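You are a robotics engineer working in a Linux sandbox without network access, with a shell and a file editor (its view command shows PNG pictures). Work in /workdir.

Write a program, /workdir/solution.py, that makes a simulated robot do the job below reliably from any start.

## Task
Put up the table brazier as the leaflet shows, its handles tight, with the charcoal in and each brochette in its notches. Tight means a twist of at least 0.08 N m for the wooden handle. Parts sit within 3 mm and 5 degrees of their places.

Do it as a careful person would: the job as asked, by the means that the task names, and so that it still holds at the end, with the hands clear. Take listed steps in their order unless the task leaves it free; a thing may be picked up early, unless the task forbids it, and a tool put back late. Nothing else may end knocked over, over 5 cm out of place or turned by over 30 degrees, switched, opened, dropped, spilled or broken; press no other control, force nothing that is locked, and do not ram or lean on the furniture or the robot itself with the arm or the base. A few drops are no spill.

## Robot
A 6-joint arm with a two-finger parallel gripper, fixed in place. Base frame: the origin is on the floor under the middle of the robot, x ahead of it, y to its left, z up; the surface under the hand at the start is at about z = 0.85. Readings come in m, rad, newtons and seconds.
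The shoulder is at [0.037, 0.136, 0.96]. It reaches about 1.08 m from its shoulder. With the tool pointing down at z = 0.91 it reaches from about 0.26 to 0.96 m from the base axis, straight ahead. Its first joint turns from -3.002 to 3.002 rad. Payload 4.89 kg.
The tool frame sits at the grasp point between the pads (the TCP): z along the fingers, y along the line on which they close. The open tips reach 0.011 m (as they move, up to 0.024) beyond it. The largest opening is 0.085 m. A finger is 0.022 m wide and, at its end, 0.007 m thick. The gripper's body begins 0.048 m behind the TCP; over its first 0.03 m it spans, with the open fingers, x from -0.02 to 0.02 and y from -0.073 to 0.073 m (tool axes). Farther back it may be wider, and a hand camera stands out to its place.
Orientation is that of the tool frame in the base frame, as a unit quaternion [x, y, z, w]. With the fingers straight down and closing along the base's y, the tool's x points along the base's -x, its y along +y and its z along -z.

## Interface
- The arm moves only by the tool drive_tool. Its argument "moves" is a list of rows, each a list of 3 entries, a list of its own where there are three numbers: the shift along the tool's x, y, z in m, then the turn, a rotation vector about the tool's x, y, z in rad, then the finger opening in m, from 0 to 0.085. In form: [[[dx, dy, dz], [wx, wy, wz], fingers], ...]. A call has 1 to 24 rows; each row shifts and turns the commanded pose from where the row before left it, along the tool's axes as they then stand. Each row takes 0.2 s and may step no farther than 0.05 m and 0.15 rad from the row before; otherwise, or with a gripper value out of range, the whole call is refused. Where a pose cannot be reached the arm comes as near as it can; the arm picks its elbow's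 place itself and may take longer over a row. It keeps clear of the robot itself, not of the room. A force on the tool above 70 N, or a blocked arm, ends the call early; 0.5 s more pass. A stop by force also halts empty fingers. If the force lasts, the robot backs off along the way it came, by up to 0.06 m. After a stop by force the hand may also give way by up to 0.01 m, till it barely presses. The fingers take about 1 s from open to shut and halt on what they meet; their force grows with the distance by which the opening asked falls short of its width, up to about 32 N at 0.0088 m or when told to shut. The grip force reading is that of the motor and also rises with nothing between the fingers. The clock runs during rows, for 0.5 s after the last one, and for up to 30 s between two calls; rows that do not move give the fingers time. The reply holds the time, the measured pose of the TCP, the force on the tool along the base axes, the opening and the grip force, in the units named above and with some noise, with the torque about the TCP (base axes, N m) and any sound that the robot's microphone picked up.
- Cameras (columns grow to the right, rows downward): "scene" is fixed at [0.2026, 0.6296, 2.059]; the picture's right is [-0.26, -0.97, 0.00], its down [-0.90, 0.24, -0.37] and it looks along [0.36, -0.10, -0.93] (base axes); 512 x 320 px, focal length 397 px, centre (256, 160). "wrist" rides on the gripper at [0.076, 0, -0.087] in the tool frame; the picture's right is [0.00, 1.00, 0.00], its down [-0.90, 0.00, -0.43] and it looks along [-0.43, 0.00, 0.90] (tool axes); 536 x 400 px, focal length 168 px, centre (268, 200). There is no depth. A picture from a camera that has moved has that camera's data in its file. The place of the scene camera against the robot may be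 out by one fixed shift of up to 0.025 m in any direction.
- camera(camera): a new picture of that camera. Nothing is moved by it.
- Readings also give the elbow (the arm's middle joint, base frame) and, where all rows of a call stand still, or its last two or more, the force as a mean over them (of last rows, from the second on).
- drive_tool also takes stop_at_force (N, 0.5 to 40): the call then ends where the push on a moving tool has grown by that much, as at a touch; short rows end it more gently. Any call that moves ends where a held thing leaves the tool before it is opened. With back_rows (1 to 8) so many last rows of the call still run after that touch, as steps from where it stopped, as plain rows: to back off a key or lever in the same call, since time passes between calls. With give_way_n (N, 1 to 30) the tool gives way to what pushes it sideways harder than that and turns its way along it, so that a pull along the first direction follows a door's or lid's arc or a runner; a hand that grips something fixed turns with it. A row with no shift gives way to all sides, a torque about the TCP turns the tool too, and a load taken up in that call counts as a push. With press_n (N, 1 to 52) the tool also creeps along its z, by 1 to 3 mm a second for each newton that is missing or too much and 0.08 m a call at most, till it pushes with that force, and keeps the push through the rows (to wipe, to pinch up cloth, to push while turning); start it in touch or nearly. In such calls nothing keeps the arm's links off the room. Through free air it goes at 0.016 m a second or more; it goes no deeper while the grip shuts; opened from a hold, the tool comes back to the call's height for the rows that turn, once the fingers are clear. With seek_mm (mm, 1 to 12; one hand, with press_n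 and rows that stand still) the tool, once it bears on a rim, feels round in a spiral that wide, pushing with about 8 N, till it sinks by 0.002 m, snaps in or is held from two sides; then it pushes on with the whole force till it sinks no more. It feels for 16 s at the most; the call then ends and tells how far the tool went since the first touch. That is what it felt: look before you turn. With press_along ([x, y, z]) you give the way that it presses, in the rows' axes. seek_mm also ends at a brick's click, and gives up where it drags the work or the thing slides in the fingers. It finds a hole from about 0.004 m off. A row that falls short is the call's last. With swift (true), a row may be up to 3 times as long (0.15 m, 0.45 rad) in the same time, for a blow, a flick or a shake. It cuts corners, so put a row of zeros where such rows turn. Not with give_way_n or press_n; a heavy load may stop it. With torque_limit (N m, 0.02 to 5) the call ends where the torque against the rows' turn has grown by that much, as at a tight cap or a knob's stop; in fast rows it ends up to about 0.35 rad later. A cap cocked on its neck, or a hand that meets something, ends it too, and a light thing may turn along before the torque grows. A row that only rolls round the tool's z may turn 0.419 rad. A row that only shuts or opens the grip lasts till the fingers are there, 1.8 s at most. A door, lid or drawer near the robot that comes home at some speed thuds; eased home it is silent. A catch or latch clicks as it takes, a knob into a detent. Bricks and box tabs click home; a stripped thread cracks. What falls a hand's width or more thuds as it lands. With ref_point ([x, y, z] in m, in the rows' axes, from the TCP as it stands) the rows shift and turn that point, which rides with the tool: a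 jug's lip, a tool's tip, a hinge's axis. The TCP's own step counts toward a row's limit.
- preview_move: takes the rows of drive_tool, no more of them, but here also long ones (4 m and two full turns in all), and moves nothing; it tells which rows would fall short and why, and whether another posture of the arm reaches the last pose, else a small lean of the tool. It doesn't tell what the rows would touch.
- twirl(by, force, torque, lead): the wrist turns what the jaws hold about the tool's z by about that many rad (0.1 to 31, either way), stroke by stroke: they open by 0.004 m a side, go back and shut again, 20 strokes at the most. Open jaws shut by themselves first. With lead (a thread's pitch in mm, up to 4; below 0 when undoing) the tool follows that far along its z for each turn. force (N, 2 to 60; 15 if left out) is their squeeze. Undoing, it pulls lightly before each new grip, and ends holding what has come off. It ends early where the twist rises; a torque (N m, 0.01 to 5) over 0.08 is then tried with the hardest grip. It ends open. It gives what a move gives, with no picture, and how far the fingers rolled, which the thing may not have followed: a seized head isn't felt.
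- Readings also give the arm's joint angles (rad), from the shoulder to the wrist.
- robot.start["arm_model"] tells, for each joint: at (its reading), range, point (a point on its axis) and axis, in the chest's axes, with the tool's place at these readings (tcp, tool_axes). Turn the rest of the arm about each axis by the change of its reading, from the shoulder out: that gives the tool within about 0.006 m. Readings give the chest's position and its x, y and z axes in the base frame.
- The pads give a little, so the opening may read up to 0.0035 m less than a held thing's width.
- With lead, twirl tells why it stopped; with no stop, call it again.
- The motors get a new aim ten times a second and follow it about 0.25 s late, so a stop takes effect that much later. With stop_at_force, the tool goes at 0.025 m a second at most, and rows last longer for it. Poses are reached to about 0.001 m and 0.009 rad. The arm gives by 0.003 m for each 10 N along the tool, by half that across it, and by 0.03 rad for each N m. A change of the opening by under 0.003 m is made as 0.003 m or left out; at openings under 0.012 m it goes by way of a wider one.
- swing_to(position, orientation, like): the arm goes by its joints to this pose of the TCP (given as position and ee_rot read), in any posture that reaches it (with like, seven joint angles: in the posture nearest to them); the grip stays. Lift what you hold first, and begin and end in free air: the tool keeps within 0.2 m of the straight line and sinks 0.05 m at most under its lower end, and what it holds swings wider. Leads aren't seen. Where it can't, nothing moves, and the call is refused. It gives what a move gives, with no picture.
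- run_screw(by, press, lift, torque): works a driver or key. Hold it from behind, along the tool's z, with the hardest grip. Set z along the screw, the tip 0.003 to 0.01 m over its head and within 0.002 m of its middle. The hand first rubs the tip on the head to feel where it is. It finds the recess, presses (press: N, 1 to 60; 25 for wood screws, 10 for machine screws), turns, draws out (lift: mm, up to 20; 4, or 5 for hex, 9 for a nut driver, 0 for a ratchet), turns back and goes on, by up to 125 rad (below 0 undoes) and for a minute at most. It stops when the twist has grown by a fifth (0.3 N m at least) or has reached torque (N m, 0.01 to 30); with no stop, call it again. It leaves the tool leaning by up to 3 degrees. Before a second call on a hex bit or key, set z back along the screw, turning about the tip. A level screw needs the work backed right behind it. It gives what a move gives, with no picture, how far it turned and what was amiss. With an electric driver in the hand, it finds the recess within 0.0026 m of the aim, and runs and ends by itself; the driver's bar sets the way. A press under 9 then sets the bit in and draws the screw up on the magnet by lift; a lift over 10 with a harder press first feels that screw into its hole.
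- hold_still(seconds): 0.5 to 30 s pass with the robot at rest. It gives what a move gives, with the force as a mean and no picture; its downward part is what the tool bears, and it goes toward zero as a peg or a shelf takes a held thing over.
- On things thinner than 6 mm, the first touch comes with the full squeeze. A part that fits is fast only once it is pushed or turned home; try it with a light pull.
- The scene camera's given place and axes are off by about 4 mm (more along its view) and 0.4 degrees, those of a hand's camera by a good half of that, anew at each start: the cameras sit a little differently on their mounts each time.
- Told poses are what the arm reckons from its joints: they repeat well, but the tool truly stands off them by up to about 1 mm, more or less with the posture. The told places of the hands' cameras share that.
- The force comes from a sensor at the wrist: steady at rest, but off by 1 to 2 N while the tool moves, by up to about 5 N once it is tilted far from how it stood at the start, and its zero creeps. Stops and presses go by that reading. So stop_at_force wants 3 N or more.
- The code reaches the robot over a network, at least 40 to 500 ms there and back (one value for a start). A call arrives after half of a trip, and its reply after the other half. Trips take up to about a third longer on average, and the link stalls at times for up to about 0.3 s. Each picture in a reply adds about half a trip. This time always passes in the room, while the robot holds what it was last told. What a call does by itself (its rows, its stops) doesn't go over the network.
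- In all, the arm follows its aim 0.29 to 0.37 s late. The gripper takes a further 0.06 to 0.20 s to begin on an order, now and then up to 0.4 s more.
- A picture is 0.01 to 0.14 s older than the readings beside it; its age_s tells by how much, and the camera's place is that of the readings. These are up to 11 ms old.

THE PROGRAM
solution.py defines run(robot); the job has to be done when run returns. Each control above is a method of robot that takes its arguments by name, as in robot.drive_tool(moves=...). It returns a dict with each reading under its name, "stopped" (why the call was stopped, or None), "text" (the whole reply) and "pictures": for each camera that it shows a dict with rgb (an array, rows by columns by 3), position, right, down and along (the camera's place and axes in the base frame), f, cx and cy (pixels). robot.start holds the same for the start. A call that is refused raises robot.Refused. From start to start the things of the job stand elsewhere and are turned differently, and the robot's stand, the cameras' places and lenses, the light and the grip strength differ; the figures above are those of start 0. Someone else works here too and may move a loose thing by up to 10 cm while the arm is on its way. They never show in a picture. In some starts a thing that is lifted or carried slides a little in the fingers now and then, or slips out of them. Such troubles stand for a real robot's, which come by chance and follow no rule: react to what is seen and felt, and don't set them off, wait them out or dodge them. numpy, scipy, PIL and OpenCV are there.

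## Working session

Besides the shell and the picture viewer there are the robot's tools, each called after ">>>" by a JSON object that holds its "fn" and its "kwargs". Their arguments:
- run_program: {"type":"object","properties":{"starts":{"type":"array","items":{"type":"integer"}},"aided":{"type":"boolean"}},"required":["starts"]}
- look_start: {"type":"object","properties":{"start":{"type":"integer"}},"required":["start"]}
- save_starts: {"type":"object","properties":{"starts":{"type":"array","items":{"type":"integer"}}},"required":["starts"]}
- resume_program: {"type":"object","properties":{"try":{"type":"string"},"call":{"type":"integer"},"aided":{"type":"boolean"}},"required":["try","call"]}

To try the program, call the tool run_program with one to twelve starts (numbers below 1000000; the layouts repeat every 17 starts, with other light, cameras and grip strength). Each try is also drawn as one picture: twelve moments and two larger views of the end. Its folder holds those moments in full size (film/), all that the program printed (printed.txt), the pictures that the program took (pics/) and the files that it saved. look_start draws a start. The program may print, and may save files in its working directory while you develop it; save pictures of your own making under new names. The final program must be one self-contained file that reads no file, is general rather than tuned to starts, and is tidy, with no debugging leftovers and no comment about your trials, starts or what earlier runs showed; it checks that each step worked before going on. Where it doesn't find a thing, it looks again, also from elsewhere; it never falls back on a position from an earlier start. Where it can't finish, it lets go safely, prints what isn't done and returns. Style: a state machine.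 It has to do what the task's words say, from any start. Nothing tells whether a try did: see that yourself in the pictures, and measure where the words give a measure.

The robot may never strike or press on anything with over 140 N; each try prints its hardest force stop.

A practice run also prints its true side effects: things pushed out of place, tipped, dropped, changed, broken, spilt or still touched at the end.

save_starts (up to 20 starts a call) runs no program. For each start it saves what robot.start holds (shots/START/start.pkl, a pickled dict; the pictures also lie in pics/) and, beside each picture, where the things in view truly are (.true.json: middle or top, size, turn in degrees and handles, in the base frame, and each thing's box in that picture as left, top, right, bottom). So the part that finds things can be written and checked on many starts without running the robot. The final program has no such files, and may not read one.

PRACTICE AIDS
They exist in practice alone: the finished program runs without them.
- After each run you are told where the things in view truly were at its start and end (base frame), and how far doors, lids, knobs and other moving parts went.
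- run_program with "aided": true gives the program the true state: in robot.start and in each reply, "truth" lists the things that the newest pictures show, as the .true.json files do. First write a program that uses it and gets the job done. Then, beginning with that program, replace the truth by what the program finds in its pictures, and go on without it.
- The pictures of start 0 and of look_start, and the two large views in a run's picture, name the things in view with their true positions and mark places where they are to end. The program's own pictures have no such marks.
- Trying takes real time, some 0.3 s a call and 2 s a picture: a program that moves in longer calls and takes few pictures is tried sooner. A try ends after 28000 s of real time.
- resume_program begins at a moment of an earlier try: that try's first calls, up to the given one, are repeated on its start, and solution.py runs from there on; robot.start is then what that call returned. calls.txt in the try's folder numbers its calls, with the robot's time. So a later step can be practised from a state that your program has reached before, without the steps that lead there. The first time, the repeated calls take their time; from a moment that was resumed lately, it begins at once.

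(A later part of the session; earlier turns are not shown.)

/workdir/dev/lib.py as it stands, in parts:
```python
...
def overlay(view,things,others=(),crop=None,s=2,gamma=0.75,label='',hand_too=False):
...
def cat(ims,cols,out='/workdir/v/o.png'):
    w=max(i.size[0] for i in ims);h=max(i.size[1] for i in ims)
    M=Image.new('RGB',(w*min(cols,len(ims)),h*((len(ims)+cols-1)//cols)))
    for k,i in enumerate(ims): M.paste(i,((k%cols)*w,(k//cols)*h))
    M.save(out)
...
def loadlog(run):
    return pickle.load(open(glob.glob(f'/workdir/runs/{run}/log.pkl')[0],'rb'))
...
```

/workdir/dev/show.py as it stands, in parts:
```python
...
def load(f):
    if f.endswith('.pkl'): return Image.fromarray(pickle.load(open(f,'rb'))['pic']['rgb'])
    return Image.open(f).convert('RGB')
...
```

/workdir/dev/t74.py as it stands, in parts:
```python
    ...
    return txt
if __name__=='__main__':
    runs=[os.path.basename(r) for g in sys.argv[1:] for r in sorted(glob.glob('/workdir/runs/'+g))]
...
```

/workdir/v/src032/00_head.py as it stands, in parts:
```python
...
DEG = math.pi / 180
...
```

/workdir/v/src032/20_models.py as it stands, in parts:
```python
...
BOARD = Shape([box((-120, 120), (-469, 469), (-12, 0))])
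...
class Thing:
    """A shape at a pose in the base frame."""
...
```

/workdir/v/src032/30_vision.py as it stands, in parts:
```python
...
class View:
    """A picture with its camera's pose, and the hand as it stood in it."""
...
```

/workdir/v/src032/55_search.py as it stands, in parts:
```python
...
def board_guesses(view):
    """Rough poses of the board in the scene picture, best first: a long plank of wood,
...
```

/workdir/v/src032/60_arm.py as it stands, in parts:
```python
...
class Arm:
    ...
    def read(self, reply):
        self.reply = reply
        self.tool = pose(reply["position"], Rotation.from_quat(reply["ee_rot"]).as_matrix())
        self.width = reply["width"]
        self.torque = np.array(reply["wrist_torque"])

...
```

>>> {"fn": "run_program", "kwargs": {"starts": [68,69,71,72,73,75,76,78,80,81,82,83], "aided": true}}

```text
start 68: the program ran to its end; ended at 1853 s after 762 calls; force stops 0; side effects: none; picture: runs/032_start68/film.png
truly, at the start (base frame, m): brazier frame middle [0.642, 0.365, 0.898], turned -90.0 degrees; ash pan middle [0.581, 0.821, 0.87], turned -162.0 degrees; fire grate middle [0.642, 0.665, 0.873], turned 0.0 degrees; charcoal briquette middle [0.528, 0.518, 0.872], turned 165.0 degrees; charcoal briquette middle [0.504, 0.455, 0.86], turned -61.0 degrees; charcoal briquette middle [0.462, 0.309, 0.86], turned 17.0 degrees; charcoal briquette middle [0.494, 0.256, 0.86], turned -150.0 degrees; charcoal briquette middle [0.557, 0.348, 0.872], turned 170.0 degrees; charcoal briquette middle [0.447, 0.36, 0.86], turned 160.0 degrees; end plate middle [0.574, 0.572, 0.892], turned 0.0 degrees; notched side middle [0.743, 0.485, 0.892], turned -90.0 degrees; end plate middle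 [0.574, 0.156, 0.892], turned 0.0 degrees; notched side middle [0.743, 0.245, 0.892], turned -90.0 degrees; kefta brochette middle [0.665, 0.113, 0.878], turned -90.0 degrees; chicken brochette middle [0.665, 0.035, 0.878], turned -90.0 degrees; pepper brochette middle [0.665, -0.043, 0.878], turned -90.0 degrees
truly, at the end (base frame, m): brazier frame middle [0.642, 0.365, 0.898], turned -90.0 degrees; ash pan middle [0.642, 0.365, 0.9], turned -90.0 degrees; fire grate middle [0.642, 0.365, 0.919], turned 90.0 degrees; charcoal briquette middle [0.666, 0.434, 0.922], turned 160.0 degrees; charcoal briquette middle [0.666, 0.365, 0.922], turned -61.0 degrees; charcoal briquette middle [0.618, 0.365, 0.922], turned -57.0 degrees; charcoal briquette middle [0.618, 0.297, 0.922], turned -126.0 degrees; charcoal briquette middle [0.666, 0.297, 0.922], turned -178.0 degrees; charcoal briquette middle [0.618, 0.433, 0.922], turned 169.0 degrees; end plate middle [0.643, 0.48, 0.922], turned 0.0 degrees; notched side middle [0.692, 0.365, 0.922], turned -90.0 degrees; end plate middle [0.643, 0.249, 0.922], turned 0.0 degrees; notched side middle [0.592, 0.365, 0.922], turned 90.0 degrees; kefta brochette middle [0.62, 0.279, 0.947], turned -90.0 degrees; chicken brochette middle [0.62, 0.314, 0.947], turned -90.0 degrees; pepper brochette middle [0.619, 0.347, 0.947], turned -90.0 degrees
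58 step 0 CARRY DROP at [-113  124  129]
386 step 11 CARRY DROP at [ 100 -120  127]
605 step 16 CARRY DROP at [  30 -382   64]
661 step 17 CARRY DROP at [  50 -335   82]
the brazier is put up
end 762 undone [] t 2548

start 69: the program ran to its end; ended at 2132 s after 848 calls; force stops 0; side effects: none; picture: runs/032_start69/film.png
truly, at the start (base frame, m): brazier frame middle [0.642, 0.365, 0.898], turned -90.0 degrees; ash pan middle [0.585, 0.86, 0.868], turned 36.0 degrees; fire grate middle [0.592, 0.673, 0.873], turned 19.0 degrees; charcoal briquette middle [0.477, 0.468, 0.86], turned -135.0 degrees; charcoal briquette middle [0.483, 0.294, 0.86], turned -95.0 degrees; charcoal briquette middle [0.551, 0.381, 0.872], turned 127.0 degrees; charcoal briquette middle [0.542, 0.275, 0.872], turned -90.0 degrees; charcoal briquette middle [0.507, 0.212, 0.865], turned -77.0 degrees; end plate middle [0.574, 0.572, 0.892], turned 0.0 degrees; notched side middle [0.743, 0.485, 0.892], turned -90.0 degrees; end plate middle [0.574, 0.156, 0.892], turned 0.0 degrees; notched side middle [0.743, 0.245, 0.892], turned -90.0 degrees; kefta brochette middle [0.665, 0.113, 0.878], turned -90.0 degrees; chicken brochette middle [0.665, 0.035, 0.878], turned -90.0 degrees; pepper brochette middle [0.666, -0.043, 0.878], turned -90.0 degrees; pepper brochette middle [0.666, -0.082, 0.878], turned -90.0 degrees
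truly, at the end (base frame, m): brazier frame middle [0.642, 0.365, 0.898], turned -90.0 degrees; ash pan middle [0.642, 0.366, 0.9], turned 90.0 degrees; fire grate middle [0.642, 0.365, 0.919], turned 90.0 degrees; charcoal briquette middle [0.617, 0.365, 0.922], turned 175.0 degrees; charcoal briquette middle [0.665, 0.434, 0.922], turned -150.0 degrees; charcoal briquette middle [0.62, 0.297, 0.922], turned -96.0 degrees; charcoal briquette middle [0.665, 0.365, 0.922], turned 113.0 degrees; charcoal briquette middle [0.667, 0.297, 0.922], turned -103.0 degrees; charcoal briquette middle [0.619, 0.433, 0.922], turned -54.0 degrees; end plate middle [0.642, 0.481, 0.922], turned 0.0 degrees; notched side middle [0.592, 0.365, 0.922], turned 90.0 degrees; end plate middle [0.642, 0.249, 0.922], turned 0.0 degrees; notched side middle [0.691, 0.365, 0.922], turned -90.0 degrees; kefta brochette middle [0.62, 0.279, 0.947], turned -90.0 degrees; chicken brochette middle [0.62, 0.314, 0.947], turned -90.0 degrees; pepper brochette middle [0.619, 0.349, 0.947], turned -90.0 degrees
165 step 4 CARRY DROP at [-167   98   21]
404 step 10 CARRY DROP at [ 86 -77 122]
458 step 11 CARRY DROP at [ -9  26 147]
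767 step 18 CARRY DROP at [  24 -356   70]
the brazier is put up
end 848 undone [] t 3007

start 71: the program ran to its end; ended at 2316 s after 888 calls; force stops 0; side effects: none; picture: runs/032_start71/film.png
truly, at the start (base frame, m): brazier frame middle [0.742, 0.365, 0.898], turned -90.0 degrees; ash pan middle [0.671, 0.777, 0.87], turned 174.0 degrees; fire grate middle [0.742, 0.665, 0.873], turned 0.0 degrees; charcoal briquette middle [0.595, 0.531, 0.864], turned 89.0 degrees; charcoal briquette middle [0.572, 0.437, 0.86], turned 60.0 degrees; charcoal briquette middle [0.552, 0.314, 0.86], turned -15.0 degrees; charcoal briquette middle [0.581, 0.251, 0.86], turned 102.0 degrees; charcoal briquette middle [0.648, 0.368, 0.872], turned 141.0 degrees; charcoal briquette middle [0.591, 0.386, 0.86], turned -142.0 degrees; end plate middle [0.674, 0.572, 0.892], turned 0.0 degrees; notched side middle [0.843, 0.485, 0.892], turned -90.0 degrees; end plate middle [0.674, 0.156, 0.892], turned 0.0 degrees; notched side middle [0.843, 0.245, 0.892], turned -90.0 degrees; kefta brochette middle [0.765, 0.113, 0.878], turned -90.0 degrees; chicken brochette middle [0.765, 0.035, 0.878], turned -90.0 degrees; pepper brochette middle [0.765, -0.043, 0.878], turned -90.0 degrees
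truly, at the end (base frame, m): brazier frame middle [0.742, 0.365, 0.898], turned -90.0 degrees; ash pan middle [0.742, 0.366, 0.9], turned -90.0 degrees; fire grate middle [0.743, 0.365, 0.919], turned 90.0 degrees; charcoal briquette middle [0.719, 0.434, 0.922], turned -7.0 degrees; charcoal briquette middle [0.766, 0.433, 0.922], turned 54.0 degrees; charcoal briquette middle [0.721, 0.296, 0.922], turned -13.0 degrees; charcoal briquette middle [0.767, 0.297, 0.922], turned 88.0 degrees; charcoal briquette middle [0.719, 0.365, 0.922], turned 39.0 degrees; charcoal briquette middle [0.767, 0.365, 0.922], turned -124.0 degrees; end plate middle [0.742, 0.48, 0.922], turned -180.0 degrees; notched side middle [0.692, 0.364, 0.922], turned -90.0 degrees; end plate middle [0.743, 0.249, 0.922], turned 0.0 degrees; notched side middle [0.791, 0.365, 0.922], turned 90.0 degrees; kefta brochette middle [0.72, 0.28, 0.947], turned -90.0 degrees; chicken brochette middle [0.721, 0.314, 0.947], turned -90.0 degrees; pepper brochette middle [0.72, 0.348, 0.947], turned -90.0 degrees
57 step 0 CARRY DROP at [-58 364  57]
128 step 2 EXAMINE the briquette is not where it was
155 step 2 CARRY DROP at [-179 -113   76]
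351 step 8 CARRY DROP at [-66 164 104]
370 step 8 PICK the end plate has been moved
485 step 10 CARRY DROP at [  93 -108   75]
503 step 10 PICK the arm did not get through (stopped in row 6: the held thing left the tool; the commanded pose is now the mea
the brazier is put up
end 888 undone [] t 2974

start 72: the program ran to its end; ended at 2230 s after 895 calls; force stops 0; side effects: none; picture: runs/032_start72/film.png
truly, at the start (base frame, m): brazier frame middle [0.792, 0.365, 0.898], turned -90.0 degrees; ash pan middle [0.734, 0.83, 0.87], turned -168.0 degrees; fire grate middle [0.702, 0.674, 0.873], turned 7.0 degrees; charcoal briquette middle [0.691, 0.529, 0.872], turned 95.0 degrees; charcoal briquette middle [0.653, 0.464, 0.864], turned 90.0 degrees; charcoal briquette middle [0.657, 0.395, 0.865], turned 145.0 degrees; charcoal briquette middle [0.704, 0.213, 0.872], turned 32.0 degrees; charcoal briquette middle [0.598, 0.231, 0.86], turned -160.0 degrees; charcoal briquette middle [0.637, 0.289, 0.86], turned 131.0 degrees; end plate middle [0.724, 0.572, 0.892], turned 0.0 degrees; notched side middle [0.893, 0.485, 0.892], turned -90.0 degrees; end plate middle [0.724, 0.156, 0.892], turned 0.0 degrees; notched side middle [0.893, 0.245, 0.892], turned -90.0 degrees; kefta brochette middle [0.815, 0.113, 0.878], turned -90.0 degrees; chicken brochette middle [0.815, 0.035, 0.878], turned -90.0 degrees; pepper brochette middle [0.815, -0.043, 0.878], turned -90.0 degrees
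truly, at the end (base frame, m): brazier frame middle [0.792, 0.365, 0.898], turned -90.0 degrees; ash pan middle [0.792, 0.365, 0.9], turned -90.0 degrees; fire grate middle [0.792, 0.365, 0.919], turned 90.0 degrees; charcoal briquette middle [0.815, 0.365, 0.922], turned 20.0 degrees; charcoal briquette middle [0.767, 0.432, 0.922], turned 7.0 degrees; charcoal briquette middle [0.769, 0.365, 0.922], turned 140.0 degrees; charcoal briquette middle [0.768, 0.296, 0.922], turned 151.0 degrees; charcoal briquette middle [0.815, 0.432, 0.922], turned -166.0 degrees; charcoal briquette middle [0.817, 0.296, 0.922], turned 118.0 degrees; end plate middle [0.791, 0.481, 0.922], turned 0.0 degrees; notched side middle [0.741, 0.364, 0.922], turned 90.0 degrees; end plate middle [0.792, 0.25, 0.922], turned 0.0 degrees; notched side middle [0.842, 0.365, 0.922], turned -90.0 degrees; kefta brochette middle [0.771, 0.281, 0.947], turned -90.0 degrees; chicken brochette middle [0.77, 0.314, 0.947], turned -90.0 degrees; pepper brochette middle [0.772, 0.382, 0.947], turned 90.0 degrees
110 step 2 CARRY DROP at [-128 -147   61]
189 step 4 CARRY DROP at [-207  -92   94]
268 step 6 CARRY the arm did not get through (stopped in row 7: the held thing left the tool; the commanded pose is now the mea
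445 step 11 CARRY DROP at [  1  45 181]
706 step 15 CARRY DROP at [  14 -300   54]
761 step 16 CARRY DROP at [  21 -383   69]
779 step 16 PICK the pepper brochette has been moved
the brazier is put up
end 895 undone [] t 3375

start 73: the program ran to its end; ended at 2073 s after 831 calls; force stops 0; side effects: none; picture: runs/032_start73/film.png
truly, at the start (base frame, m): brazier frame middle [0.692, 0.315, 0.898], turned -90.0 degrees; ash pan middle [0.675, 0.816, 0.867], turned 26.0 degrees; fire grate middle [0.692, 0.615, 0.873], turned 0.0 degrees; charcoal briquette middle [0.588, 0.481, 0.872], turned 72.0 degrees; charcoal briquette middle [0.592, 0.405, 0.872], turned -90.0 degrees; charcoal briquette middle [0.514, 0.305, 0.86], turned 84.0 degrees; charcoal briquette middle [0.513, 0.172, 0.86], turned -46.0 degrees; charcoal briquette middle [0.551, 0.181, 0.864], turned -88.0 degrees; charcoal briquette middle [0.604, 0.335, 0.872], turned -18.0 degrees; end plate middle [0.624, 0.522, 0.892], turned 0.0 degrees; notched side middle [0.793, 0.435, 0.892], turned -90.0 degrees; end plate middle [0.624, 0.106, 0.892], turned 0.0 degrees; notched side middle [0.793, 0.195, 0.892], turned -90.0 degrees; kefta brochette middle [0.715, 0.063, 0.878], turned -90.0 degrees; chicken brochette middle [0.715, -0.015, 0.878], turned -90.0 degrees; pepper brochette middle [0.715, -0.093, 0.878], turned -90.0 degrees
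truly, at the end (base frame, m): brazier frame middle [0.692, 0.315, 0.898], turned -90.0 degrees; ash pan middle [0.691, 0.315, 0.9], turned 89.0 degrees; fire grate middle [0.692, 0.315, 0.919], turned 90.0 degrees; charcoal briquette middle [0.715, 0.382, 0.922], turned 8.0 degrees; charcoal briquette middle [0.716, 0.314, 0.922], turned -90.0 degrees; charcoal briquette middle [0.668, 0.247, 0.922], turned 72.0 degrees; charcoal briquette middle [0.668, 0.315, 0.922], turned -46.0 degrees; charcoal briquette middle [0.669, 0.382, 0.922], turned 51.0 degrees; charcoal briquette middle [0.715, 0.247, 0.922], turned -98.0 degrees; end plate middle [0.692, 0.43, 0.922], turned 0.0 degrees; notched side middle [0.641, 0.315, 0.922], turned -90.0 degrees; end plate middle [0.691, 0.2, 0.922], turned 0.0 degrees; notched side middle [0.742, 0.314, 0.922], turned 90.0 degrees; kefta brochette middle [0.671, 0.231, 0.947], turned -90.0 degrees; chicken brochette middle [0.67, 0.264, 0.947], turned -90.0 degrees; pepper brochette middle [0.67, 0.332, 0.947], turned -90.0 degrees
88 step 1 CARRY DROP at [  8 270  97]
130 step 1 CHECK the grate is off its place by 1.7 mm and 0.2 degrees
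171 step 2 CARRY DROP at [-55 -41  84]
221 step 3 EXAMINE the briquette is not where it was
442 step 10 CARRY DROP at [ 101 -119   94]
687 step 16 PICK the pepper brochette has been moved
783 step 19 CARRY DROP at [  23 -291   36]
the brazier is put up
end 831 undone [] t 2811

start 75: the program ran to its end; ended at 2975 s after 1159 calls; force stops 0; side effects: none; picture: runs/032_start75/film.png
truly, at the start (base frame, m): brazier frame middle [0.692, 0.365, 0.898], turned -90.0 degrees; ash pan middle [0.661, 0.836, 0.87], turned 146.0 degrees; fire grate middle [0.692, 0.665, 0.873], turned 0.0 degrees; charcoal briquette middle [0.598, 0.195, 0.872], turned 69.0 degrees; charcoal briquette middle [0.529, 0.449, 0.86], turned -4.0 degrees; charcoal briquette middle [0.557, 0.393, 0.865], turned -123.0 degrees; charcoal briquette middle [0.526, 0.314, 0.86], turned -80.0 degrees; charcoal briquette middle [0.605, 0.336, 0.872], turned 85.0 degrees; charcoal briquette middle [0.545, 0.241, 0.86], turned 56.0 degrees; end plate middle [0.624, 0.572, 0.892], turned 0.0 degrees; notched side middle [0.793, 0.485, 0.892], turned -90.0 degrees; end plate middle [0.624, 0.156, 0.892], turned 0.0 degrees; notched side middle [0.793, 0.245, 0.892], turned -90.0 degrees; kefta brochette middle [0.715, 0.113, 0.878], turned -90.0 degrees; chicken brochette middle [0.715, 0.035, 0.878], turned -90.0 degrees; pepper brochette middle [0.715, -0.043, 0.878], turned -90.0 degrees
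truly, at the end (base frame, m): brazier frame middle [0.692, 0.365, 0.898], turned -90.0 degrees; ash pan middle [0.692, 0.366, 0.9], turned 90.0 degrees; fire grate middle [0.692, 0.366, 0.919], turned 90.0 degrees; charcoal briquette middle [0.668, 0.298, 0.922], turned -31.0 degrees; charcoal briquette middle [0.715, 0.434, 0.922], turned -9.0 degrees; charcoal briquette middle [0.669, 0.436, 0.922], turned -93.0 degrees; charcoal briquette middle [0.715, 0.366, 0.922], turned -96.0 degrees; charcoal briquette middle [0.715, 0.299, 0.922], turned 83.0 degrees; charcoal briquette middle [0.668, 0.366, 0.922], turned 54.0 degrees; end plate middle [0.692, 0.48, 0.922], turned 0.0 degrees; notched side middle [0.742, 0.365, 0.922], turned -90.0 degrees; end plate middle [0.692, 0.25, 0.922], turned 0.0 degrees; notched side middle [0.641, 0.366, 0.922], turned 90.0 degrees; kefta brochette middle [0.669, 0.28, 0.947], turned -90.0 degrees; chicken brochette middle [0.67, 0.314, 0.947], turned -90.0 degrees; pepper brochette middle [0.669, 0.348, 0.947], turned -90.0 degrees
48 step 0 PICK the ash pan has been moved
86 step 0 CARRY the arm did not get through (stopped in row 6: the held thing left the tool; the commanded pose is now the mea
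241 step 5 CARRY DROP at [-23 -66 108]
349 step 8 CARRY DROP at [ -7 118 121]
392 step 8 PICK the arm did not get through (stopped in row 7: the held thing left the tool; the commanded pose is now the mea
411 step 8 PICK the end plate has been moved
463 step 8 CARRY the arm did not get through (stopped in row 5: the held thing left the tool; the commanded pose is now the mea
544 step 9 CARRY DROP at [-122 -196   65]
571 step 9 CARRY the arm did not get through (stopped in row 5: the held thing left the tool; the commanded pose is now the mea
622 step 9 CARRY the arm did not get through (stopped in row 12: the held thing left the tool; the commanded pose is now the me
729 step 10 CARRY DROP at [  98 -118  102]
1112 step 19 CARRY the arm did not get through (stopped in row 6: the held thing left the tool; the commanded pose is now the mea
the brazier is put up
end 1159 undone [] t 3741

start 76: the program ran to its end; ended at 1832 s after 744 calls; force stops 0; side effects: none; picture: runs/032_start76/film.png
truly, at the start (base frame, m): brazier frame middle [0.592, 0.465, 0.898], turned -90.0 degrees; ash pan middle [0.532, 0.911, 0.87], turned -6.0 degrees; fire grate middle [0.514, 0.767, 0.873], turned -179.0 degrees; charcoal briquette middle [0.483, 0.631, 0.872], turned 48.0 degrees; charcoal briquette middle [0.415, 0.581, 0.86], turned 89.0 degrees; charcoal briquette middle [0.411, 0.412, 0.86], turned -130.0 degrees; charcoal briquette middle [0.492, 0.461, 0.872], turned -9.0 degrees; charcoal briquette middle [0.411, 0.357, 0.86], turned 41.0 degrees; charcoal briquette middle [0.496, 0.386, 0.872], turned 104.0 degrees; end plate middle [0.524, 0.672, 0.892], turned 0.0 degrees; notched side middle [0.693, 0.585, 0.892], turned -90.0 degrees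; end plate middle [0.524, 0.256, 0.892], turned 0.0 degrees; notched side middle [0.693, 0.345, 0.892], turned -90.0 degrees; kefta brochette middle [0.615, 0.213, 0.878], turned -90.0 degrees; chicken brochette middle [0.615, 0.135, 0.878], turned -90.0 degrees; pepper brochette middle [0.615, 0.057, 0.878], turned -90.0 degrees
truly, at the end (base frame, m): brazier frame middle [0.592, 0.465, 0.898], turned -90.0 degrees; ash pan middle [0.592, 0.466, 0.9], turned -90.0 degrees; fire grate middle [0.591, 0.464, 0.919], turned -90.0 degrees; charcoal briquette middle [0.614, 0.533, 0.922], turned 3.0 degrees; charcoal briquette middle [0.567, 0.533, 0.922], turned 74.0 degrees; charcoal briquette middle [0.568, 0.396, 0.922], turned -143.0 degrees; charcoal briquette middle [0.614, 0.464, 0.922], turned -35.0 degrees; charcoal briquette middle [0.567, 0.465, 0.922], turned 9.0 degrees; charcoal briquette middle [0.614, 0.397, 0.922], turned 132.0 degrees; end plate middle [0.591, 0.581, 0.922], turned 0.0 degrees; notched side middle [0.642, 0.465, 0.922], turned -90.0 degrees; end plate middle [0.593, 0.349, 0.922], turned 0.0 degrees; notched side middle [0.541, 0.465, 0.922], turned -90.0 degrees; kefta brochette middle [0.571, 0.382, 0.947], turned -90.0 degrees; chicken brochette middle [0.57, 0.414, 0.947], turned -90.0 degrees; pepper brochette middle [0.57, 0.448, 0.947], turned -90.0 degrees
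325 step 9 CARRY DROP at [ -72 -200   65]
347 step 9 DRAG the arm did not get through (out of reach)
the brazier is put up
end 744 undone [] t 2538

start 78: the program ran to its end; ended at 1921 s after 797 calls; force stops 0; side effects: none; picture: runs/032_start78/film.png
truly, at the start (base frame, m): brazier frame middle [0.692, 0.365, 0.898], turned -90.0 degrees; ash pan middle [0.697, 0.864, 0.868], turned 98.0 degrees; fire grate middle [0.652, 0.667, 0.873], turned -3.0 degrees; charcoal briquette middle [0.559, 0.521, 0.866], turned -48.0 degrees; charcoal briquette middle [0.592, 0.455, 0.872], turned -90.0 degrees; charcoal briquette middle [0.544, 0.21, 0.864], turned -86.0 degrees; charcoal briquette middle [0.516, 0.309, 0.86], turned -158.0 degrees; charcoal briquette middle [0.495, 0.213, 0.86], turned -64.0 degrees; charcoal briquette middle [0.542, 0.372, 0.86], turned -81.0 degrees; end plate middle [0.624, 0.572, 0.892], turned 0.0 degrees; notched side middle [0.793, 0.485, 0.892], turned -90.0 degrees; end plate middle [0.624, 0.156, 0.892], turned 0.0 degrees; notched side middle [0.793, 0.245, 0.892], turned -90.0 degrees; kefta brochette middle [0.715, 0.113, 0.878], turned -90.0 degrees; chicken brochette middle [0.715, 0.035, 0.878], turned -90.0 degrees; pepper brochette middle [0.715, -0.043, 0.878], turned -90.0 degrees
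truly, at the end (base frame, m): brazier frame middle [0.692, 0.365, 0.898], turned -90.0 degrees; ash pan middle [0.69, 0.365, 0.9], turned 90.0 degrees; fire grate middle [0.691, 0.363, 0.919], turned 90.0 degrees; charcoal briquette middle [0.667, 0.364, 0.922], turned -42.0 degrees; charcoal briquette middle [0.715, 0.364, 0.922], turned -113.0 degrees; charcoal briquette middle [0.669, 0.431, 0.922], turned 24.0 degrees; charcoal briquette middle [0.713, 0.432, 0.922], turned 2.0 degrees; charcoal briquette middle [0.668, 0.296, 0.922], turned -65.0 degrees; charcoal briquette middle [0.715, 0.296, 0.922], turned -82.0 degrees; end plate middle [0.693, 0.479, 0.922], turned 0.0 degrees; notched side middle [0.793, 0.485, 0.892], turned -90.0 degrees; end plate middle [0.69, 0.251, 0.922], turned 0.0 degrees; notched side middle [0.764, 0.349, 0.894], turned -86.0 degrees; kefta brochette middle [0.715, 0.113, 0.878], turned -90.0 degrees; chicken brochette middle [0.715, 0.035, 0.878], turned -90.0 degrees; pepper brochette middle [0.715, -0.043, 0.878], turned -90.0 degrees
47 step 0 PICK the ash pan has been moved
175 step 3 CARRY DROP at [-64  24  97]
229 step 4 CARRY DROP at [-60  15  90]
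375 step 8 CARRY DROP at [-23 124 125]
399 step 8 CARRY the arm did not get through (stopped in row 17: the held thing left the tool; the commanded pose is now the me
417 step 8 PICK the end plate has been moved
540 step 10 CARRY DROP at [ 43 -23 146]
594 step 10 DRAG there is no way to take the notched side
604 step 10 DRAG the arm did not get through (out of reach)
635 step 10 DRAG the arm did not get through (out of reach)
644 step 10 DRAG the arm did not get through (out of reach)
653 step 10 DRAG the arm did not get through (out of reach)
704 step 10 DRAG the arm did not get through (out of reach)
708 step 10 DRAG there is no way to take the notched side
712 step 10 DRAG there is no way to take the notched side
756 step 10 DRAG there is no way to take the notched side
760 step 10 DRAG there is no way to take the notched side
764 step 10 DRAG there is no way to take the notched side
788 step 10 DRAG there is no way to take the notched side
792 step 10 DRAG there is no way to take the notched side
796 step 10 DRAG there is no way to take the notched side
not done: notched side, notched side, handle, handle, kefta brochette, chicken brochette, pepper brochette, pepper brochette, chicken brochette, kefta brochette
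end 797 undone [10, 11, 12, 13, 14, 15, 16, 17, 18, 19] t 3718

start 80: the program ran to its end; ended at 2318 s after 814 calls; force stops 0; side effects: none; picture: runs/032_start80/film.png
truly, at the start (base frame, m): brazier frame middle [0.692, 0.365, 0.898], turned -90.0 degrees; ash pan middle [0.666, 0.831, 0.87], turned 12.0 degrees; fire grate middle [0.692, 0.665, 0.873], turned 0.0 degrees; charcoal briquette middle [0.592, 0.515, 0.872], turned -90.0 degrees; charcoal briquette middle [0.543, 0.478, 0.86], turned -41.0 degrees; charcoal briquette middle [0.592, 0.299, 0.872], turned 126.0 degrees; charcoal briquette middle [0.545, 0.36, 0.86], turned -126.0 degrees; charcoal briquette middle [0.507, 0.298, 0.86], turned 110.0 degrees; charcoal briquette middle [0.527, 0.219, 0.86], turned 30.0 degrees; end plate middle [0.624, 0.572, 0.892], turned 0.0 degrees; notched side middle [0.793, 0.485, 0.892], turned -90.0 degrees; end plate middle [0.624, 0.156, 0.892], turned 0.0 degrees; notched side middle [0.793, 0.245, 0.892], turned -90.0 degrees; kefta brochette middle [0.715, 0.113, 0.878], turned -90.0 degrees; chicken brochette middle [0.715, 0.035, 0.878], turned -90.0 degrees; pepper brochette middle [0.715, -0.043, 0.878], turned -90.0 degrees
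truly, at the end (base frame, m): brazier frame middle [0.692, 0.365, 0.898], turned -90.0 degrees; ash pan middle [0.692, 0.365, 0.9], turned 90.0 degrees; fire grate middle [0.692, 0.364, 0.919], turned 90.0 degrees; charcoal briquette middle [0.669, 0.364, 0.922], turned -150.0 degrees; charcoal briquette middle [0.716, 0.433, 0.922], turned -14.0 degrees; charcoal briquette middle [0.715, 0.296, 0.922], turned 113.0 degrees; charcoal briquette middle [0.716, 0.364, 0.922], turned -127.0 degrees; charcoal briquette middle [0.669, 0.432, 0.922], turned 128.0 degrees; charcoal briquette middle [0.668, 0.296, 0.922], turned 32.0 degrees; end plate middle [0.692, 0.481, 0.922], turned 0.0 degrees; notched side middle [0.641, 0.365, 0.922], turned -90.0 degrees; end plate middle [0.692, 0.251, 0.922], turned 0.0 degrees; notched side middle [0.743, 0.365, 0.922], turned -90.0 degrees; kefta brochette middle [0.671, 0.281, 0.947], turned -90.0 degrees; chicken brochette middle [0.67, 0.313, 0.947], turned -90.0 degrees; pepper brochette middle [0.67, 0.348, 0.947], turned -90.0 degrees
169 step 4 CARRY DROP at [-169   53  109]
304 step 8 CARRY DROP at [-63 135 125]
323 step 8 PICK the end plate has been moved
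681 step 16 CARRY DROP at [  38 -292   81]
the brazier is put up
end 814 undone [] t 2873

start 81: the program ran to its end; ended at 1881 s after 740 calls; force stops 0; side effects: none; picture: runs/032_start81/film.png
truly, at the start (base frame, m): brazier frame middle [0.742, 0.365, 0.898], turned -90.0 degrees; ash pan middle [0.703, 0.84, 0.869], turned -39.0 degrees; fire grate middle [0.742, 0.665, 0.873], turned 0.0 degrees; charcoal briquette middle [0.642, 0.515, 0.872], turned -90.0 degrees; charcoal briquette middle [0.567, 0.446, 0.86], turned 108.0 degrees; charcoal briquette middle [0.544, 0.375, 0.86], turned 159.0 degrees; charcoal briquette middle [0.553, 0.3, 0.86], turned 108.0 degrees; charcoal briquette middle [0.598, 0.38, 0.86], turned 36.0 degrees; charcoal briquette middle [0.629, 0.28, 0.872], turned 24.0 degrees; end plate middle [0.674, 0.572, 0.892], turned 0.0 degrees; notched side middle [0.843, 0.485, 0.892], turned -90.0 degrees; end plate middle [0.674, 0.156, 0.892], turned 0.0 degrees; notched side middle [0.843, 0.245, 0.892], turned -90.0 degrees; kefta brochette middle [0.765, 0.113, 0.878], turned -90.0 degrees; chicken brochette middle [0.765, 0.035, 0.878], turned -90.0 degrees; pepper brochette middle [0.765, -0.043, 0.878], turned -90.0 degrees
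truly, at the end (base frame, m): brazier frame middle [0.742, 0.365, 0.898], turned -90.0 degrees; ash pan middle [0.742, 0.366, 0.9], turned -90.0 degrees; fire grate middle [0.741, 0.365, 0.919], turned 90.0 degrees; charcoal briquette middle [0.765, 0.433, 0.922], turned -176.0 degrees; charcoal briquette middle [0.718, 0.365, 0.922], turned 80.0 degrees; charcoal briquette middle [0.717, 0.432, 0.922], turned 171.0 degrees; charcoal briquette middle [0.718, 0.297, 0.922], turned 110.0 degrees; charcoal briquette middle [0.765, 0.365, 0.922], turned 26.0 degrees; charcoal briquette middle [0.766, 0.297, 0.922], turned 25.0 degrees; end plate middle [0.742, 0.48, 0.922], turned 0.0 degrees; notched side middle [0.792, 0.365, 0.922], turned -90.0 degrees; end plate middle [0.742, 0.251, 0.922], turned 0.0 degrees; notched side middle [0.692, 0.365, 0.922], turned -90.0 degrees; kefta brochette middle [0.721, 0.28, 0.947], turned -90.0 degrees; chicken brochette middle [0.721, 0.314, 0.947], turned -90.0 degrees; pepper brochette middle [0.72, 0.348, 0.947], turned -90.0 degrees
331 step 10 CARRY the arm did not get through (stopped in row 9: the held thing left the tool; the commanded pose is now the mea
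547 step 14 CHECK the kefta brochette is off its place by 4.0 mm and 0.2 degrees
614 step 16 CARRY DROP at [  22 -408   42]
the brazier is put up
end 740 undone [] t 2619

start 82: the program ran to its end; ended at 2051 s after 843 calls; force stops 0; side effects: quern crank was changed; picture: runs/032_start82/film.png
truly, at the start (base frame, m): brazier frame middle [0.592, 0.315, 0.898], turned -90.0 degrees; ash pan middle [0.592, 0.73, 0.87], turned 0.0 degrees; fire grate middle [0.592, 0.615, 0.873], turned 0.0 degrees; charcoal briquette middle [0.492, 0.465, 0.872], turned -90.0 degrees; charcoal briquette middle [0.399, 0.422, 0.86], turned -154.0 degrees; charcoal briquette middle [0.44, 0.324, 0.86], turned -163.0 degrees; charcoal briquette middle [0.397, 0.267, 0.86], turned 138.0 degrees; charcoal briquette middle [0.507, 0.299, 0.872], turned -100.0 degrees; charcoal briquette middle [0.489, 0.206, 0.872], turned -163.0 degrees; end plate middle [0.524, 0.522, 0.892], turned 0.0 degrees; notched side middle [0.693, 0.435, 0.892], turned -90.0 degrees; end plate middle [0.524, 0.106, 0.892], turned 0.0 degrees; notched side middle [0.693, 0.195, 0.892], turned -90.0 degrees; kefta brochette middle [0.615, 0.063, 0.878], turned -90.0 degrees; chicken brochette middle [0.616, -0.015, 0.878], turned -90.0 degrees; pepper brochette middle [0.616, -0.093, 0.878], turned -90.0 degrees
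truly, at the end (base frame, m): brazier frame middle [0.592, 0.315, 0.898], turned -90.0 degrees; ash pan middle [0.593, 0.316, 0.9], turned 90.0 degrees; fire grate middle [0.592, 0.316, 0.919], turned 90.0 degrees; charcoal briquette middle [0.615, 0.384, 0.922], turned -164.0 degrees; charcoal briquette middle [0.568, 0.384, 0.922], turned -135.0 degrees; charcoal briquette middle [0.569, 0.248, 0.922], turned -151.0 degrees; charcoal briquette middle [0.569, 0.316, 0.922], turned 117.0 degrees; charcoal briquette middle [0.616, 0.249, 0.922], turned -83.0 degrees; charcoal briquette middle [0.615, 0.317, 0.922], turned -165.0 degrees; end plate middle [0.591, 0.431, 0.922], turned 0.0 degrees; notched side middle [0.642, 0.315, 0.922], turned -90.0 degrees; end plate middle [0.592, 0.2, 0.922], turned 0.0 degrees; notched side middle [0.542, 0.315, 0.922], turned -90.0 degrees; kefta brochette middle [0.57, 0.231, 0.947], turned -90.0 degrees; chicken brochette middle [0.57, 0.265, 0.947], turned -90.0 degrees; pepper brochette middle [0.57, 0.298, 0.947], turned -90.0 degrees
5 step None LOCATE the frame is not to be seen
7 step None LOCATE the arm did not get through (out of reach)
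9 step None LOCATE the arm did not get through (out of reach)
11 step None LOCATE the arm did not get through (out of reach)
17 step None LOCATE the arm did not get through (out of reach)
19 step None LOCATE the arm did not get through (out of reach)
21 step None LOCATE the arm did not get through (out of reach)
26 step None LOCATE the frame is not to be seen
31 step None LOCATE the frame is not to be seen
273 step 7 CARRY DROP at [-171   83   52]
292 step 7 PICK the briquette has been moved
300 step 7 EXAMINE the briquette is not where it was
491 step 12 CARRY DROP at [-195 -156   43]
572 step 13 CARRY DROP at [-119 -292   51]
795 step 19 CARRY DROP at [  23 -290   67]
the brazier is put up
end 843 undone [] t 2820

start 83: the program ran to its end; ended at 2235 s after 873 calls; force stops 0; side effects: none; picture: runs/032_start83/film.png
truly, at the start (base frame, m): brazier frame middle [0.642, 0.415, 0.898], turned -90.0 degrees; ash pan middle [0.561, 0.888, 0.869], turned 179.0 degrees; fire grate middle [0.642, 0.715, 0.873], turned 0.0 degrees; charcoal briquette middle [0.538, 0.577, 0.872], turned -93.0 degrees; charcoal briquette middle [0.489, 0.462, 0.86], turned -61.0 degrees; charcoal briquette middle [0.478, 0.375, 0.86], turned -35.0 degrees; charcoal briquette middle [0.536, 0.331, 0.872], turned 45.0 degrees; charcoal briquette middle [0.456, 0.269, 0.86], turned 28.0 degrees; charcoal briquette middle [0.542, 0.265, 0.872], turned -90.0 degrees; end plate middle [0.574, 0.622, 0.892], turned 0.0 degrees; notched side middle [0.743, 0.535, 0.892], turned -90.0 degrees; end plate middle [0.574, 0.206, 0.892], turned 0.0 degrees; notched side middle [0.743, 0.295, 0.892], turned -90.0 degrees; kefta brochette middle [0.665, 0.163,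 0.878], turned -90.0 degrees; chicken brochette middle [0.665, 0.085, 0.878], turned -90.0 degrees; pepper brochette middle [0.665, 0.007, 0.878], turned -90.0 degrees
truly, at the end (base frame, m): brazier frame middle [0.642, 0.415, 0.898], turned -90.0 degrees; ash pan middle [0.642, 0.414, 0.9], turned 90.0 degrees; fire grate middle [0.642, 0.415, 0.919], turned 90.0 degrees; charcoal briquette middle [0.665, 0.483, 0.922], turned -115.0 degrees; charcoal briquette middle [0.665, 0.415, 0.922], turned -77.0 degrees; charcoal briquette middle [0.618, 0.415, 0.922], turned -65.0 degrees; charcoal briquette middle [0.665, 0.347, 0.922], turned 58.0 degrees; charcoal briquette middle [0.618, 0.482, 0.922], turned 45.0 degrees; charcoal briquette middle [0.618, 0.347, 0.922], turned -135.0 degrees; end plate middle [0.642, 0.531, 0.922], turned 0.0 degrees; notched side middle [0.591, 0.415, 0.922], turned -90.0 degrees; end plate middle [0.643, 0.3, 0.922], turned -180.0 degrees; notched side middle [0.691, 0.415, 0.922], turned -90.0 degrees; kefta brochette middle [0.619, 0.33, 0.947], turned -90.0 degrees; chicken brochette middle [0.619, 0.364, 0.947], turned -90.0 degrees; pepper brochette middle [0.618, 0.397, 0.947], turned -90.0 degrees
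188 step 4 CARRY DROP at [-186   17  107]
349 step 9 CARRY DROP at [ -85 -181   92]
482 step 12 CARRY the arm did not get through (stopped in row 16: the held thing left the tool; the commanded pose is now the me
585 step 13 CARRY DROP at [ -81 -213   82]
604 step 13 EXAMINE the handle is not where it was
748 step 17 CARRY DROP at [  61 -274   92]
840 step 19 CHECK the kefta brochette is off its place by 1.8 mm and 0.1 degrees
the brazier is put up
end 873 undone [] t 3076
```

```bash
cd /workdir; ls runs/032_start82/pics | head -20; head -12 runs/032_start82/calls.txt | cut -c1-160; python3 - <<'EOF'
exec(open('/workdir/dev/lib.py').read())
np.set_printoptions(precision=1)
L=loadlog('032_start82')
for e in L[:30]:
    if e['kind']=='state' and e['snap']: B=e['snap']['board']; print(e['call'],e['state'],B[:3,3]*1e3,'yaw %.0f'%(math.atan2(B[1,0],B[0,0])/DEG))
    if e['kind']=='look': print('  look',e['call'],e['tool'][:3,3]*1e3)
EOF
```

```text
000_scene.json
000_scene.png
000_wrist.json
000_wrist.png
001_scene.json
001_scene.png
003_wrist.json
003_wrist.png
006_wrist.json
006_wrist.png
007_scene.json
007_scene.png
009_scene.json
009_scene.png
011_scene.json
011_scene.png
013_scene.json
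013_scene.png
018_wrist.json
018_wrist.png
1 0.1 s camera
2 4.8 s drive_tool
3 4.9 s camera
4 7.9 s drive_tool
5 8.0 s camera
6 8.8 s camera
7 13.2 s drive_tool
8 13.3 s camera
9 16.9 s drive_tool
10 17.0 s camera
11 21.7 s drive_tool
12 21.8 s camera
  look 3 [ 611.5  131.7 1040.6]
  look 5 [ 606.3  292.1 1040.7]
5 LOCATE [602.9 213.2 862. ] yaw 2
7 LOCATE [791.9 579.7 862. ] yaw 60
9 LOCATE [117.5 233.8 862. ] yaw 18
11 LOCATE [598. 318. 862.] yaw 0
  look 16 [ 187.7  206.3 1020.2]
17 LOCATE [ 96.7 248.5 862. ] yaw 28
19 LOCATE [771.2 591.7 862. ] yaw 60
21 LOCATE [598. 318. 862.] yaw 0
  look 24 [ 569.6  155.4 1040.7]
  look 26 [ 623.9  306.4 1040.4]
26 LOCATE [588.7 219.9 862. ] yaw -20
  look 29 [ 623.8  209.5 1040.6]
  look 31 [ 713.1  342.  1040.2]
31 LOCATE [657.1 258.8 862. ] yaw -34
  look 34 [ 604.3  238.3 1040.7]
  look 36 [ 603.4  398.2 1040.6]
36 CALIBRATE [589.2 315.8 869.1] yaw -0
  look 38 [639.  245.9 981.6]
  look 40 [564.  289.  980.9]
  look 42 [632.1 410.7 980.9]
  look 44 [589.3 336.2 980.6]
49 SURVEY [591.5 315.8 862.2] yaw 0
  look 52 [ 520.7 -158.1 1029.3]
  look 54 [ 497.9  105.7 1040.7]
  look 56 [ 497.6  315.4 1041.2]
  look 58 [ 497.7  536.  1040.8]
```

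```bash
cd /workdir && cat src/60_arm.py
```

```text
# ---------------------------------------------------------------- the arm

class Chain:
    """The arm's kinematics, elbow up. A posture holds base, shoulder and elbow angles,
    then the pitch, roll and spin of the tool against the plane of the arm."""

    BALL = lathe([(1000, 0), (700, -700), (0, -1000)], sides=8)[:17]

    def __init__(self, start):
        model = start["arm_model"]
        points, axes = np.array(model["point"]), unit(model["axis"])
        side = axes[1]

        def length(first, second):
            link = points[second] - points[first]
            return norm(link - (link @ side) * side)

        self.foot = points[0] + start["chest position"]
        self.upper, self.fore = length(1, 3), length(3, 4)
        self.sideways = (points[5] - points[0]) @ side
        self.wrist = (points[5] - points[6]) @ axes[5]
        self.flange = norm(model["tcp"] - points[5] + self.wrist * axes[5])
        self.last_spin = model["range"][6][1]

    def joints(self, posture):
        """Places of the elbow and of the three wrist joints, and the pose of the tool."""
        base, shoulder, elbow, pitch, roll, spin = posture
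        plane = pose(self.foot) @ turn(EZ, base)
        first = self.upper * np.array([math.sin(shoulder), 0, math.cos(shoulder)])
        second = first + self.fore * np.array([math.sin(shoulder + elbow), 0, math.cos(shoulder + elbow)])
        third = second + self.sideways * EY
        head = plane @ pose(third) @ turn(EY, pitch) @ shift(x=self.wrist)
        tool = head @ turn(EX, roll) @ turn(EZ, spin) @ DOWNWARD @ shift(z=self.flange)
        return np.vstack([carry(plane, [first, second, third]), head[:3, 3]]), tool

    def tool(self, posture):
        return self.joints(posture)[1]

    def solve(self, tool, spare=0.2):
        """The posture that puts the tool at this pose, or None. The elbow has to be bent by the spare angle,
        and the wrist has to keep a third of that from its limits."""
        x, y, z = tool[:3, 3] - self.flange * tool[:3, 2] - self.foot
        radius = math.hypot(x, y)
        if radius < 0.3:
            return None
        base = math.atan2(y, x) - math.asin(self.sideways / radius)
        axes = (turn(EZ, -base) @ tool @ DOWNWARD)[:3, :3]
        pitch, roll = math.atan2(axes[0, 2], axes[2, 2]), -math.asin(np.clip(axes[1, 2], -1, 1))
        spin = math.atan2(axes[1, 0], axes[1, 1])
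        out = math.sqrt(radius ** 2 - self.sideways ** 2) - self.wrist * math.cos(pitch)
        up = z + self.wrist * math.sin(pitch)
        bend = (out ** 2 + up ** 2 - self.upper ** 2 - self.fore ** 2) / (2 * self.upper * self.fore)
        if not -0.85 < bend < math.cos(spare) or abs(spin) > self.last_spin - spare / 3 or abs(roll) > 1.25:
            return None
        elbow = math.acos(bend)
        shoulder = math.atan2(out, up) - math.atan2(self.fore * math.sin(elbow), self.upper + self.fore * bend)
        return np.array([base, shoulder, elbow, pitch, roll, spin]) if shoulder + elbow - pitch > spare / 3 - 1.1 else None

    def body(self, posture):
        """Points on the underside of the forearm and the wrist."""
        (elbow, first, second, third), tool = self.joints(posture)
        centres = [first + share * (elbow - first) for share in (0, 0.15, 0.3, 0.5)]
        centres += [(first + second) / 2, second, second + 0.3 * (second - third), third, third - 0.04 * tool[:3, 2]]
        return (np.array(centres)[:, None] + 0.052 * self.BALL).reshape(-1, 3)


class Arm:
    """Drives the robot along poses and keeps its latest readings."""

    MOST_ROWS = 24
    LEAST_STEP = np.repeat((1 * MM, 0.5 * DEG), 3)

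    def __init__(self, robot):
        self.robot = robot
        self.chain = Chain(robot.start)
        self.read(robot.start)
        self.aim = self.tool
        self.opening = min(self.width, WIDE_OPEN)
        self.correction = HOME

    def read(self, reply):
        self.reply = reply
        self.tool = pose(reply["position"], Rotation.from_quat(reply["ee_rot"]).as_matrix())
        self.width = reply["width"]
        self.torque = np.array(reply["wrist_torque"])

    def drive(self, poses, **options):
        """Runs one row for each pose; tells whether the call went through to its end."""
        steps = [between(a, b) for a, b in zip([self.aim] + poses, poses)]
        rows = [[step[:3].tolist(), step[3:].tolist(), float(self.opening)] for step in steps]
        self.read(self.robot.drive_tool(moves=rows, **options))
        error = between(poses[-1], self.tool)
        arrived = not self.reply["stopped"] and norm(error[:3]) < 5 * MM and norm(error[3:]) < 0.05
        travelled = norm(np.sum(steps, axis=0)[:3]) > 0.06
        self.aim = blend(poses[-1], self.tool, 0.3 * travelled) if arrived else self.tool
        return arrived

    def follow(self, path, stride, **options):
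        """Goes through the poses in rows of the stride at most, starting and stopping gently."""
        path = [self.aim] + list(path)
        steps = np.array([between(a, b) for a, b in zip(path, path[1:])])
        costs = np.maximum(norm(steps[:, :3]) / stride, norm(steps[:, 3:]) / min(4.5 * stride, 0.14))
        marks = np.r_[0, np.cumsum(costs + 1e-6)]
        calls = math.ceil(marks[-1] / (self.MOST_ROWS - 4))
        count = math.ceil(marks[-1] / calls) + 4
        ease = np.cumsum(np.minimum(np.minimum(np.arange(1, count + 1), np.arange(count, 0, -1)), 3))
        for call in range(calls):
            places = np.interp((call + ease / ease[-1]) / calls * marks[-1], marks, np.arange(len(path)))
            starts = np.minimum(places.astype(int), len(path) - 2)
            if not self.drive([blend(path[k], path[k + 1], at - k) for k, at in zip(starts, places)], **options):
                return False
        return True

    def trim(self, goal):
        """Takes out what the readings show is left between the tool and the goal, in the arm's least steps."""
        for _ in range(2):
            step = np.trunc(between(self.tool, goal) / self.LEAST_STEP * 1.7).clip(-1, 1) * self.LEAST_STEP
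            if step.any():
                self.drive([self.aim @ nudge(step)])

    def feel(self, goal, force, stride=2 * MM):
        """Goes slowly to the goal; tells whether it got there without a touch."""
        return self.follow([goal], stride, stop_at_force=force)

    def grip(self, opening):
        """Sets the fingers and waits for them."""
        if abs(opening - self.opening) > 0.5 * MM:
            self.opening = float(np.clip(opening, 0, WIDE_OPEN))
            self.drive([self.aim] * 3)

    def twirl(self, **options):
        """Turns what the fingers hold; they end open."""
        self.read(self.robot.twirl(**options))
        self.aim, self.opening = self.tool, self.width

    def look(self):
        picture = self.robot.camera(camera="wrist")["pictures"]["wrist"]
        return View(picture, self.correction, Thing(hand(self.width, whole=False), self.tool))


class Route:
    """Finds ways for the hand, and for what it holds, through a room."""

    MARGIN = 11 * MM

    def __init__(self, chain, room, opening, load=None):
        self.chain = chain
        self.room = room
        self.points = hand(opening).skin
        if load is not None:
            self.points = np.vstack([self.points, load.points])
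        self.droop = np.outer((np.arange(len(self.points)) >= len(hand(opening).skin)) * norm(self.points), -0.06 * EZ)

    def clearance(self, posture):
        points = carry(self.chain.tool(posture), self.points) + self.droop
        return self.room.clearance(np.vstack([points, self.chain.body(posture)]))

    def straight(self, start, goal):
        """Postures along the straight line between two poses of the tool, or None."""
        step = between(start, goal)
        count = 1 + int(max(norm(step[:3]) / (6 * MM), norm(step[3:]) / 0.04))
        postures = [self.chain.solve(start @ nudge(step * k / count), min(0.02 * k, 0.1)) for k in range(count + 1)]
        if any(posture is None for posture in postures) or np.abs(np.diff(postures, axis=0)).max() > 1:
            return None
        return postures

    @staticmethod
    def swing(start, goal):
        count = 2 + int(np.abs(goal - start) @ (0.8, 0.8, 0.5, 0.25, 0.25, 0.12) / (14 * MM))
        return list(np.linspace(start, goal, count))

    def exits(self, posture, retreat):
        """Ways up from a posture, each with its length and its legs. They draw in toward the robot where
        the reach ends, and go on level, away from the back of the table, by the retreat."""
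        tool = self.chain.tool(posture)
        inward = unit((self.chain.foot - tool[:3, 3]) * (1, 1, 0))
        yield 0, [[posture]]
        for height in (0.025, 0.05, 0.08, 0.12, 0.17, 0.25):
            ways = (self.straight(tool, pose(height * (EZ + share * inward)) @ tool) for share in (0, 0.2, 0.4, 0.7, 1.2))
            for way in itertools.islice(filter(None, ways), 1):
                yield height, [way]
                top = self.chain.tool(way[-1])
                level = retreat and self.straight(top, shift(-retreat) @ top)
                if level:
                    yield height + retreat, [way, level]

    def plan(self, start, goal):
        """Legs of tool poses that lead from the start to the goal clear of everything, or None."""
        inward = unit(self.chain.foot - start[:3, 3])
        starts = (self.chain.solve(pose(k * 2 * MM * inward) @ start, 0.02) for k in sorted(range(-30, 15), key=abs))
        ends = [next((posture for posture in starts if posture is not None), None), self.chain.solve(goal, 0.02)]
        if any(posture is None for posture in ends):
            return None
        return self.search(ends, 0.2, 0) or self.search(ends, 0.04, 0.09)

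    def search(self, ends, widening, retreat):
        """Tries ever higher ways; the clearance at either end has to widen to the margin at the given rate."""
        tools = [self.chain.tool(posture) for posture in ends]
        slack = [min(self.clearance(posture), self.MARGIN) - 1.6 * MM for posture in ends]

        def clear(legs):
            postures = [posture for leg in legs for posture in leg]
            for posture in postures[1::3] + postures[2::3] + postures[::3]:
                away = [norm(self.chain.tool(posture)[:2, 3] - end[:2, 3]) for end in tools]
                if self.clearance(posture) < min(self.MARGIN, *(room + widening * far for room, far in zip(slack, away))):
                    return False
            return True

        ups, downs = ([way for way in self.exits(posture, retreat) if clear(way[1])] for posture in ends)
        for (_, up), (_, down) in sorted(itertools.product(ups, downs), key=lambda pair: pair[0][0] + pair[1][0]):
            first, last = up[-1][-1], down[-1][-1]
            for bends in ([], [(0, -0.15, 0.15, 0, 0, 0)], [(0, -0.45, 0.55, 0, 0, 0)]):
                stops = [first, *((first + last) / 2 + bend for bend in bends), last]
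                swings = [self.swing(a, b) for a, b in zip(stops, stops[1:])]
                if all(self.chain.solve(self.chain.tool(stop), 0.01) is not None for stop in stops[1:-1]) and clear(swings):
                    legs = up + swings + [leg[::-1] for leg in down[::-1]]
                    return [[self.chain.tool(posture) for posture in leg[1:]] for leg in legs if len(leg) > 1]
        return None
```

```bash
cd /workdir && ls runs/032_start82/pics/*scene.png; cat > dev/t76.py <<'EOF'
exec(open('/workdir/dev/lib.py').read())
np.set_printoptions(precision=1)
import os
def sview(f):
    j=json.load(open(f.replace('.png','.json'))); j['rgb']=np.array(Image.open(f).convert('RGB')); return View(j)
if __name__=='__main__':
  ims=[]
  for f in sys.argv[1:]:
    v=sview(f); G=board_guesses(v)[:3]
    print(f,[('%.2f'%s,(at[:2,3]*1e3).astype(int).tolist(),round(math.atan2(at[1,0],at[0,0])/DEG)) for s,at in G])
    ims.append(overlay(v,[Thing(BOARD,G[0][1])],s=1.5,label=f[-13:]))
  cat(ims,2)
EOF
cat runs/032_start82/pics/001_scene.json | cut -c1-400; python3 dev/t76.py runs/032_start82/pics/{000,001,013}_scene.png runs/031_start65/pics/001_scene.png
```

```text
runs/032_start82/pics/000_scene.png
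runs/032_start82/pics/001_scene.png
runs/032_start82/pics/007_scene.png
runs/032_start82/pics/009_scene.png
runs/032_start82/pics/011_scene.png
runs/032_start82/pics/013_scene.png
runs/032_start82/pics/020_scene.png
runs/032_start82/pics/023_scene.png
runs/032_start82/pics/025_scene.png
runs/032_start82/pics/031_scene.png
runs/032_start82/pics/037_scene.png
{"position": [0.2202, 0.6733, 2.0765], "right": [-0.4678, -0.8838, 0.0], "down": [-0.8293, 0.4389, -0.3458], "along": [0.3057, -0.1618, -0.9383], "f": 396.1, "cx": 256.0, "cy": 160.0, "age_s": 0.118}
runs/032_start82/pics/000_scene.png [('1.06', [602, 213], 2), ('0.74', [597, 346], -8), ('0.70', [586, -209], 60)]
runs/032_start82/pics/001_scene.png [('1.06', [602, 213], 2), ('0.74', [597, 346], -8), ('0.70', [586, -209], 60)]
runs/032_start82/pics/013_scene.png [('1.21', [598, 312], 0), ('0.69', [96, 248], 28), ('0.68', [581, 211], -22)]
runs/031_start65/pics/001_scene.png [('1.50', [605, 309], 2), ('0.68', [105, 54], -10), ('0.57', [1051, 189], -22)]
```

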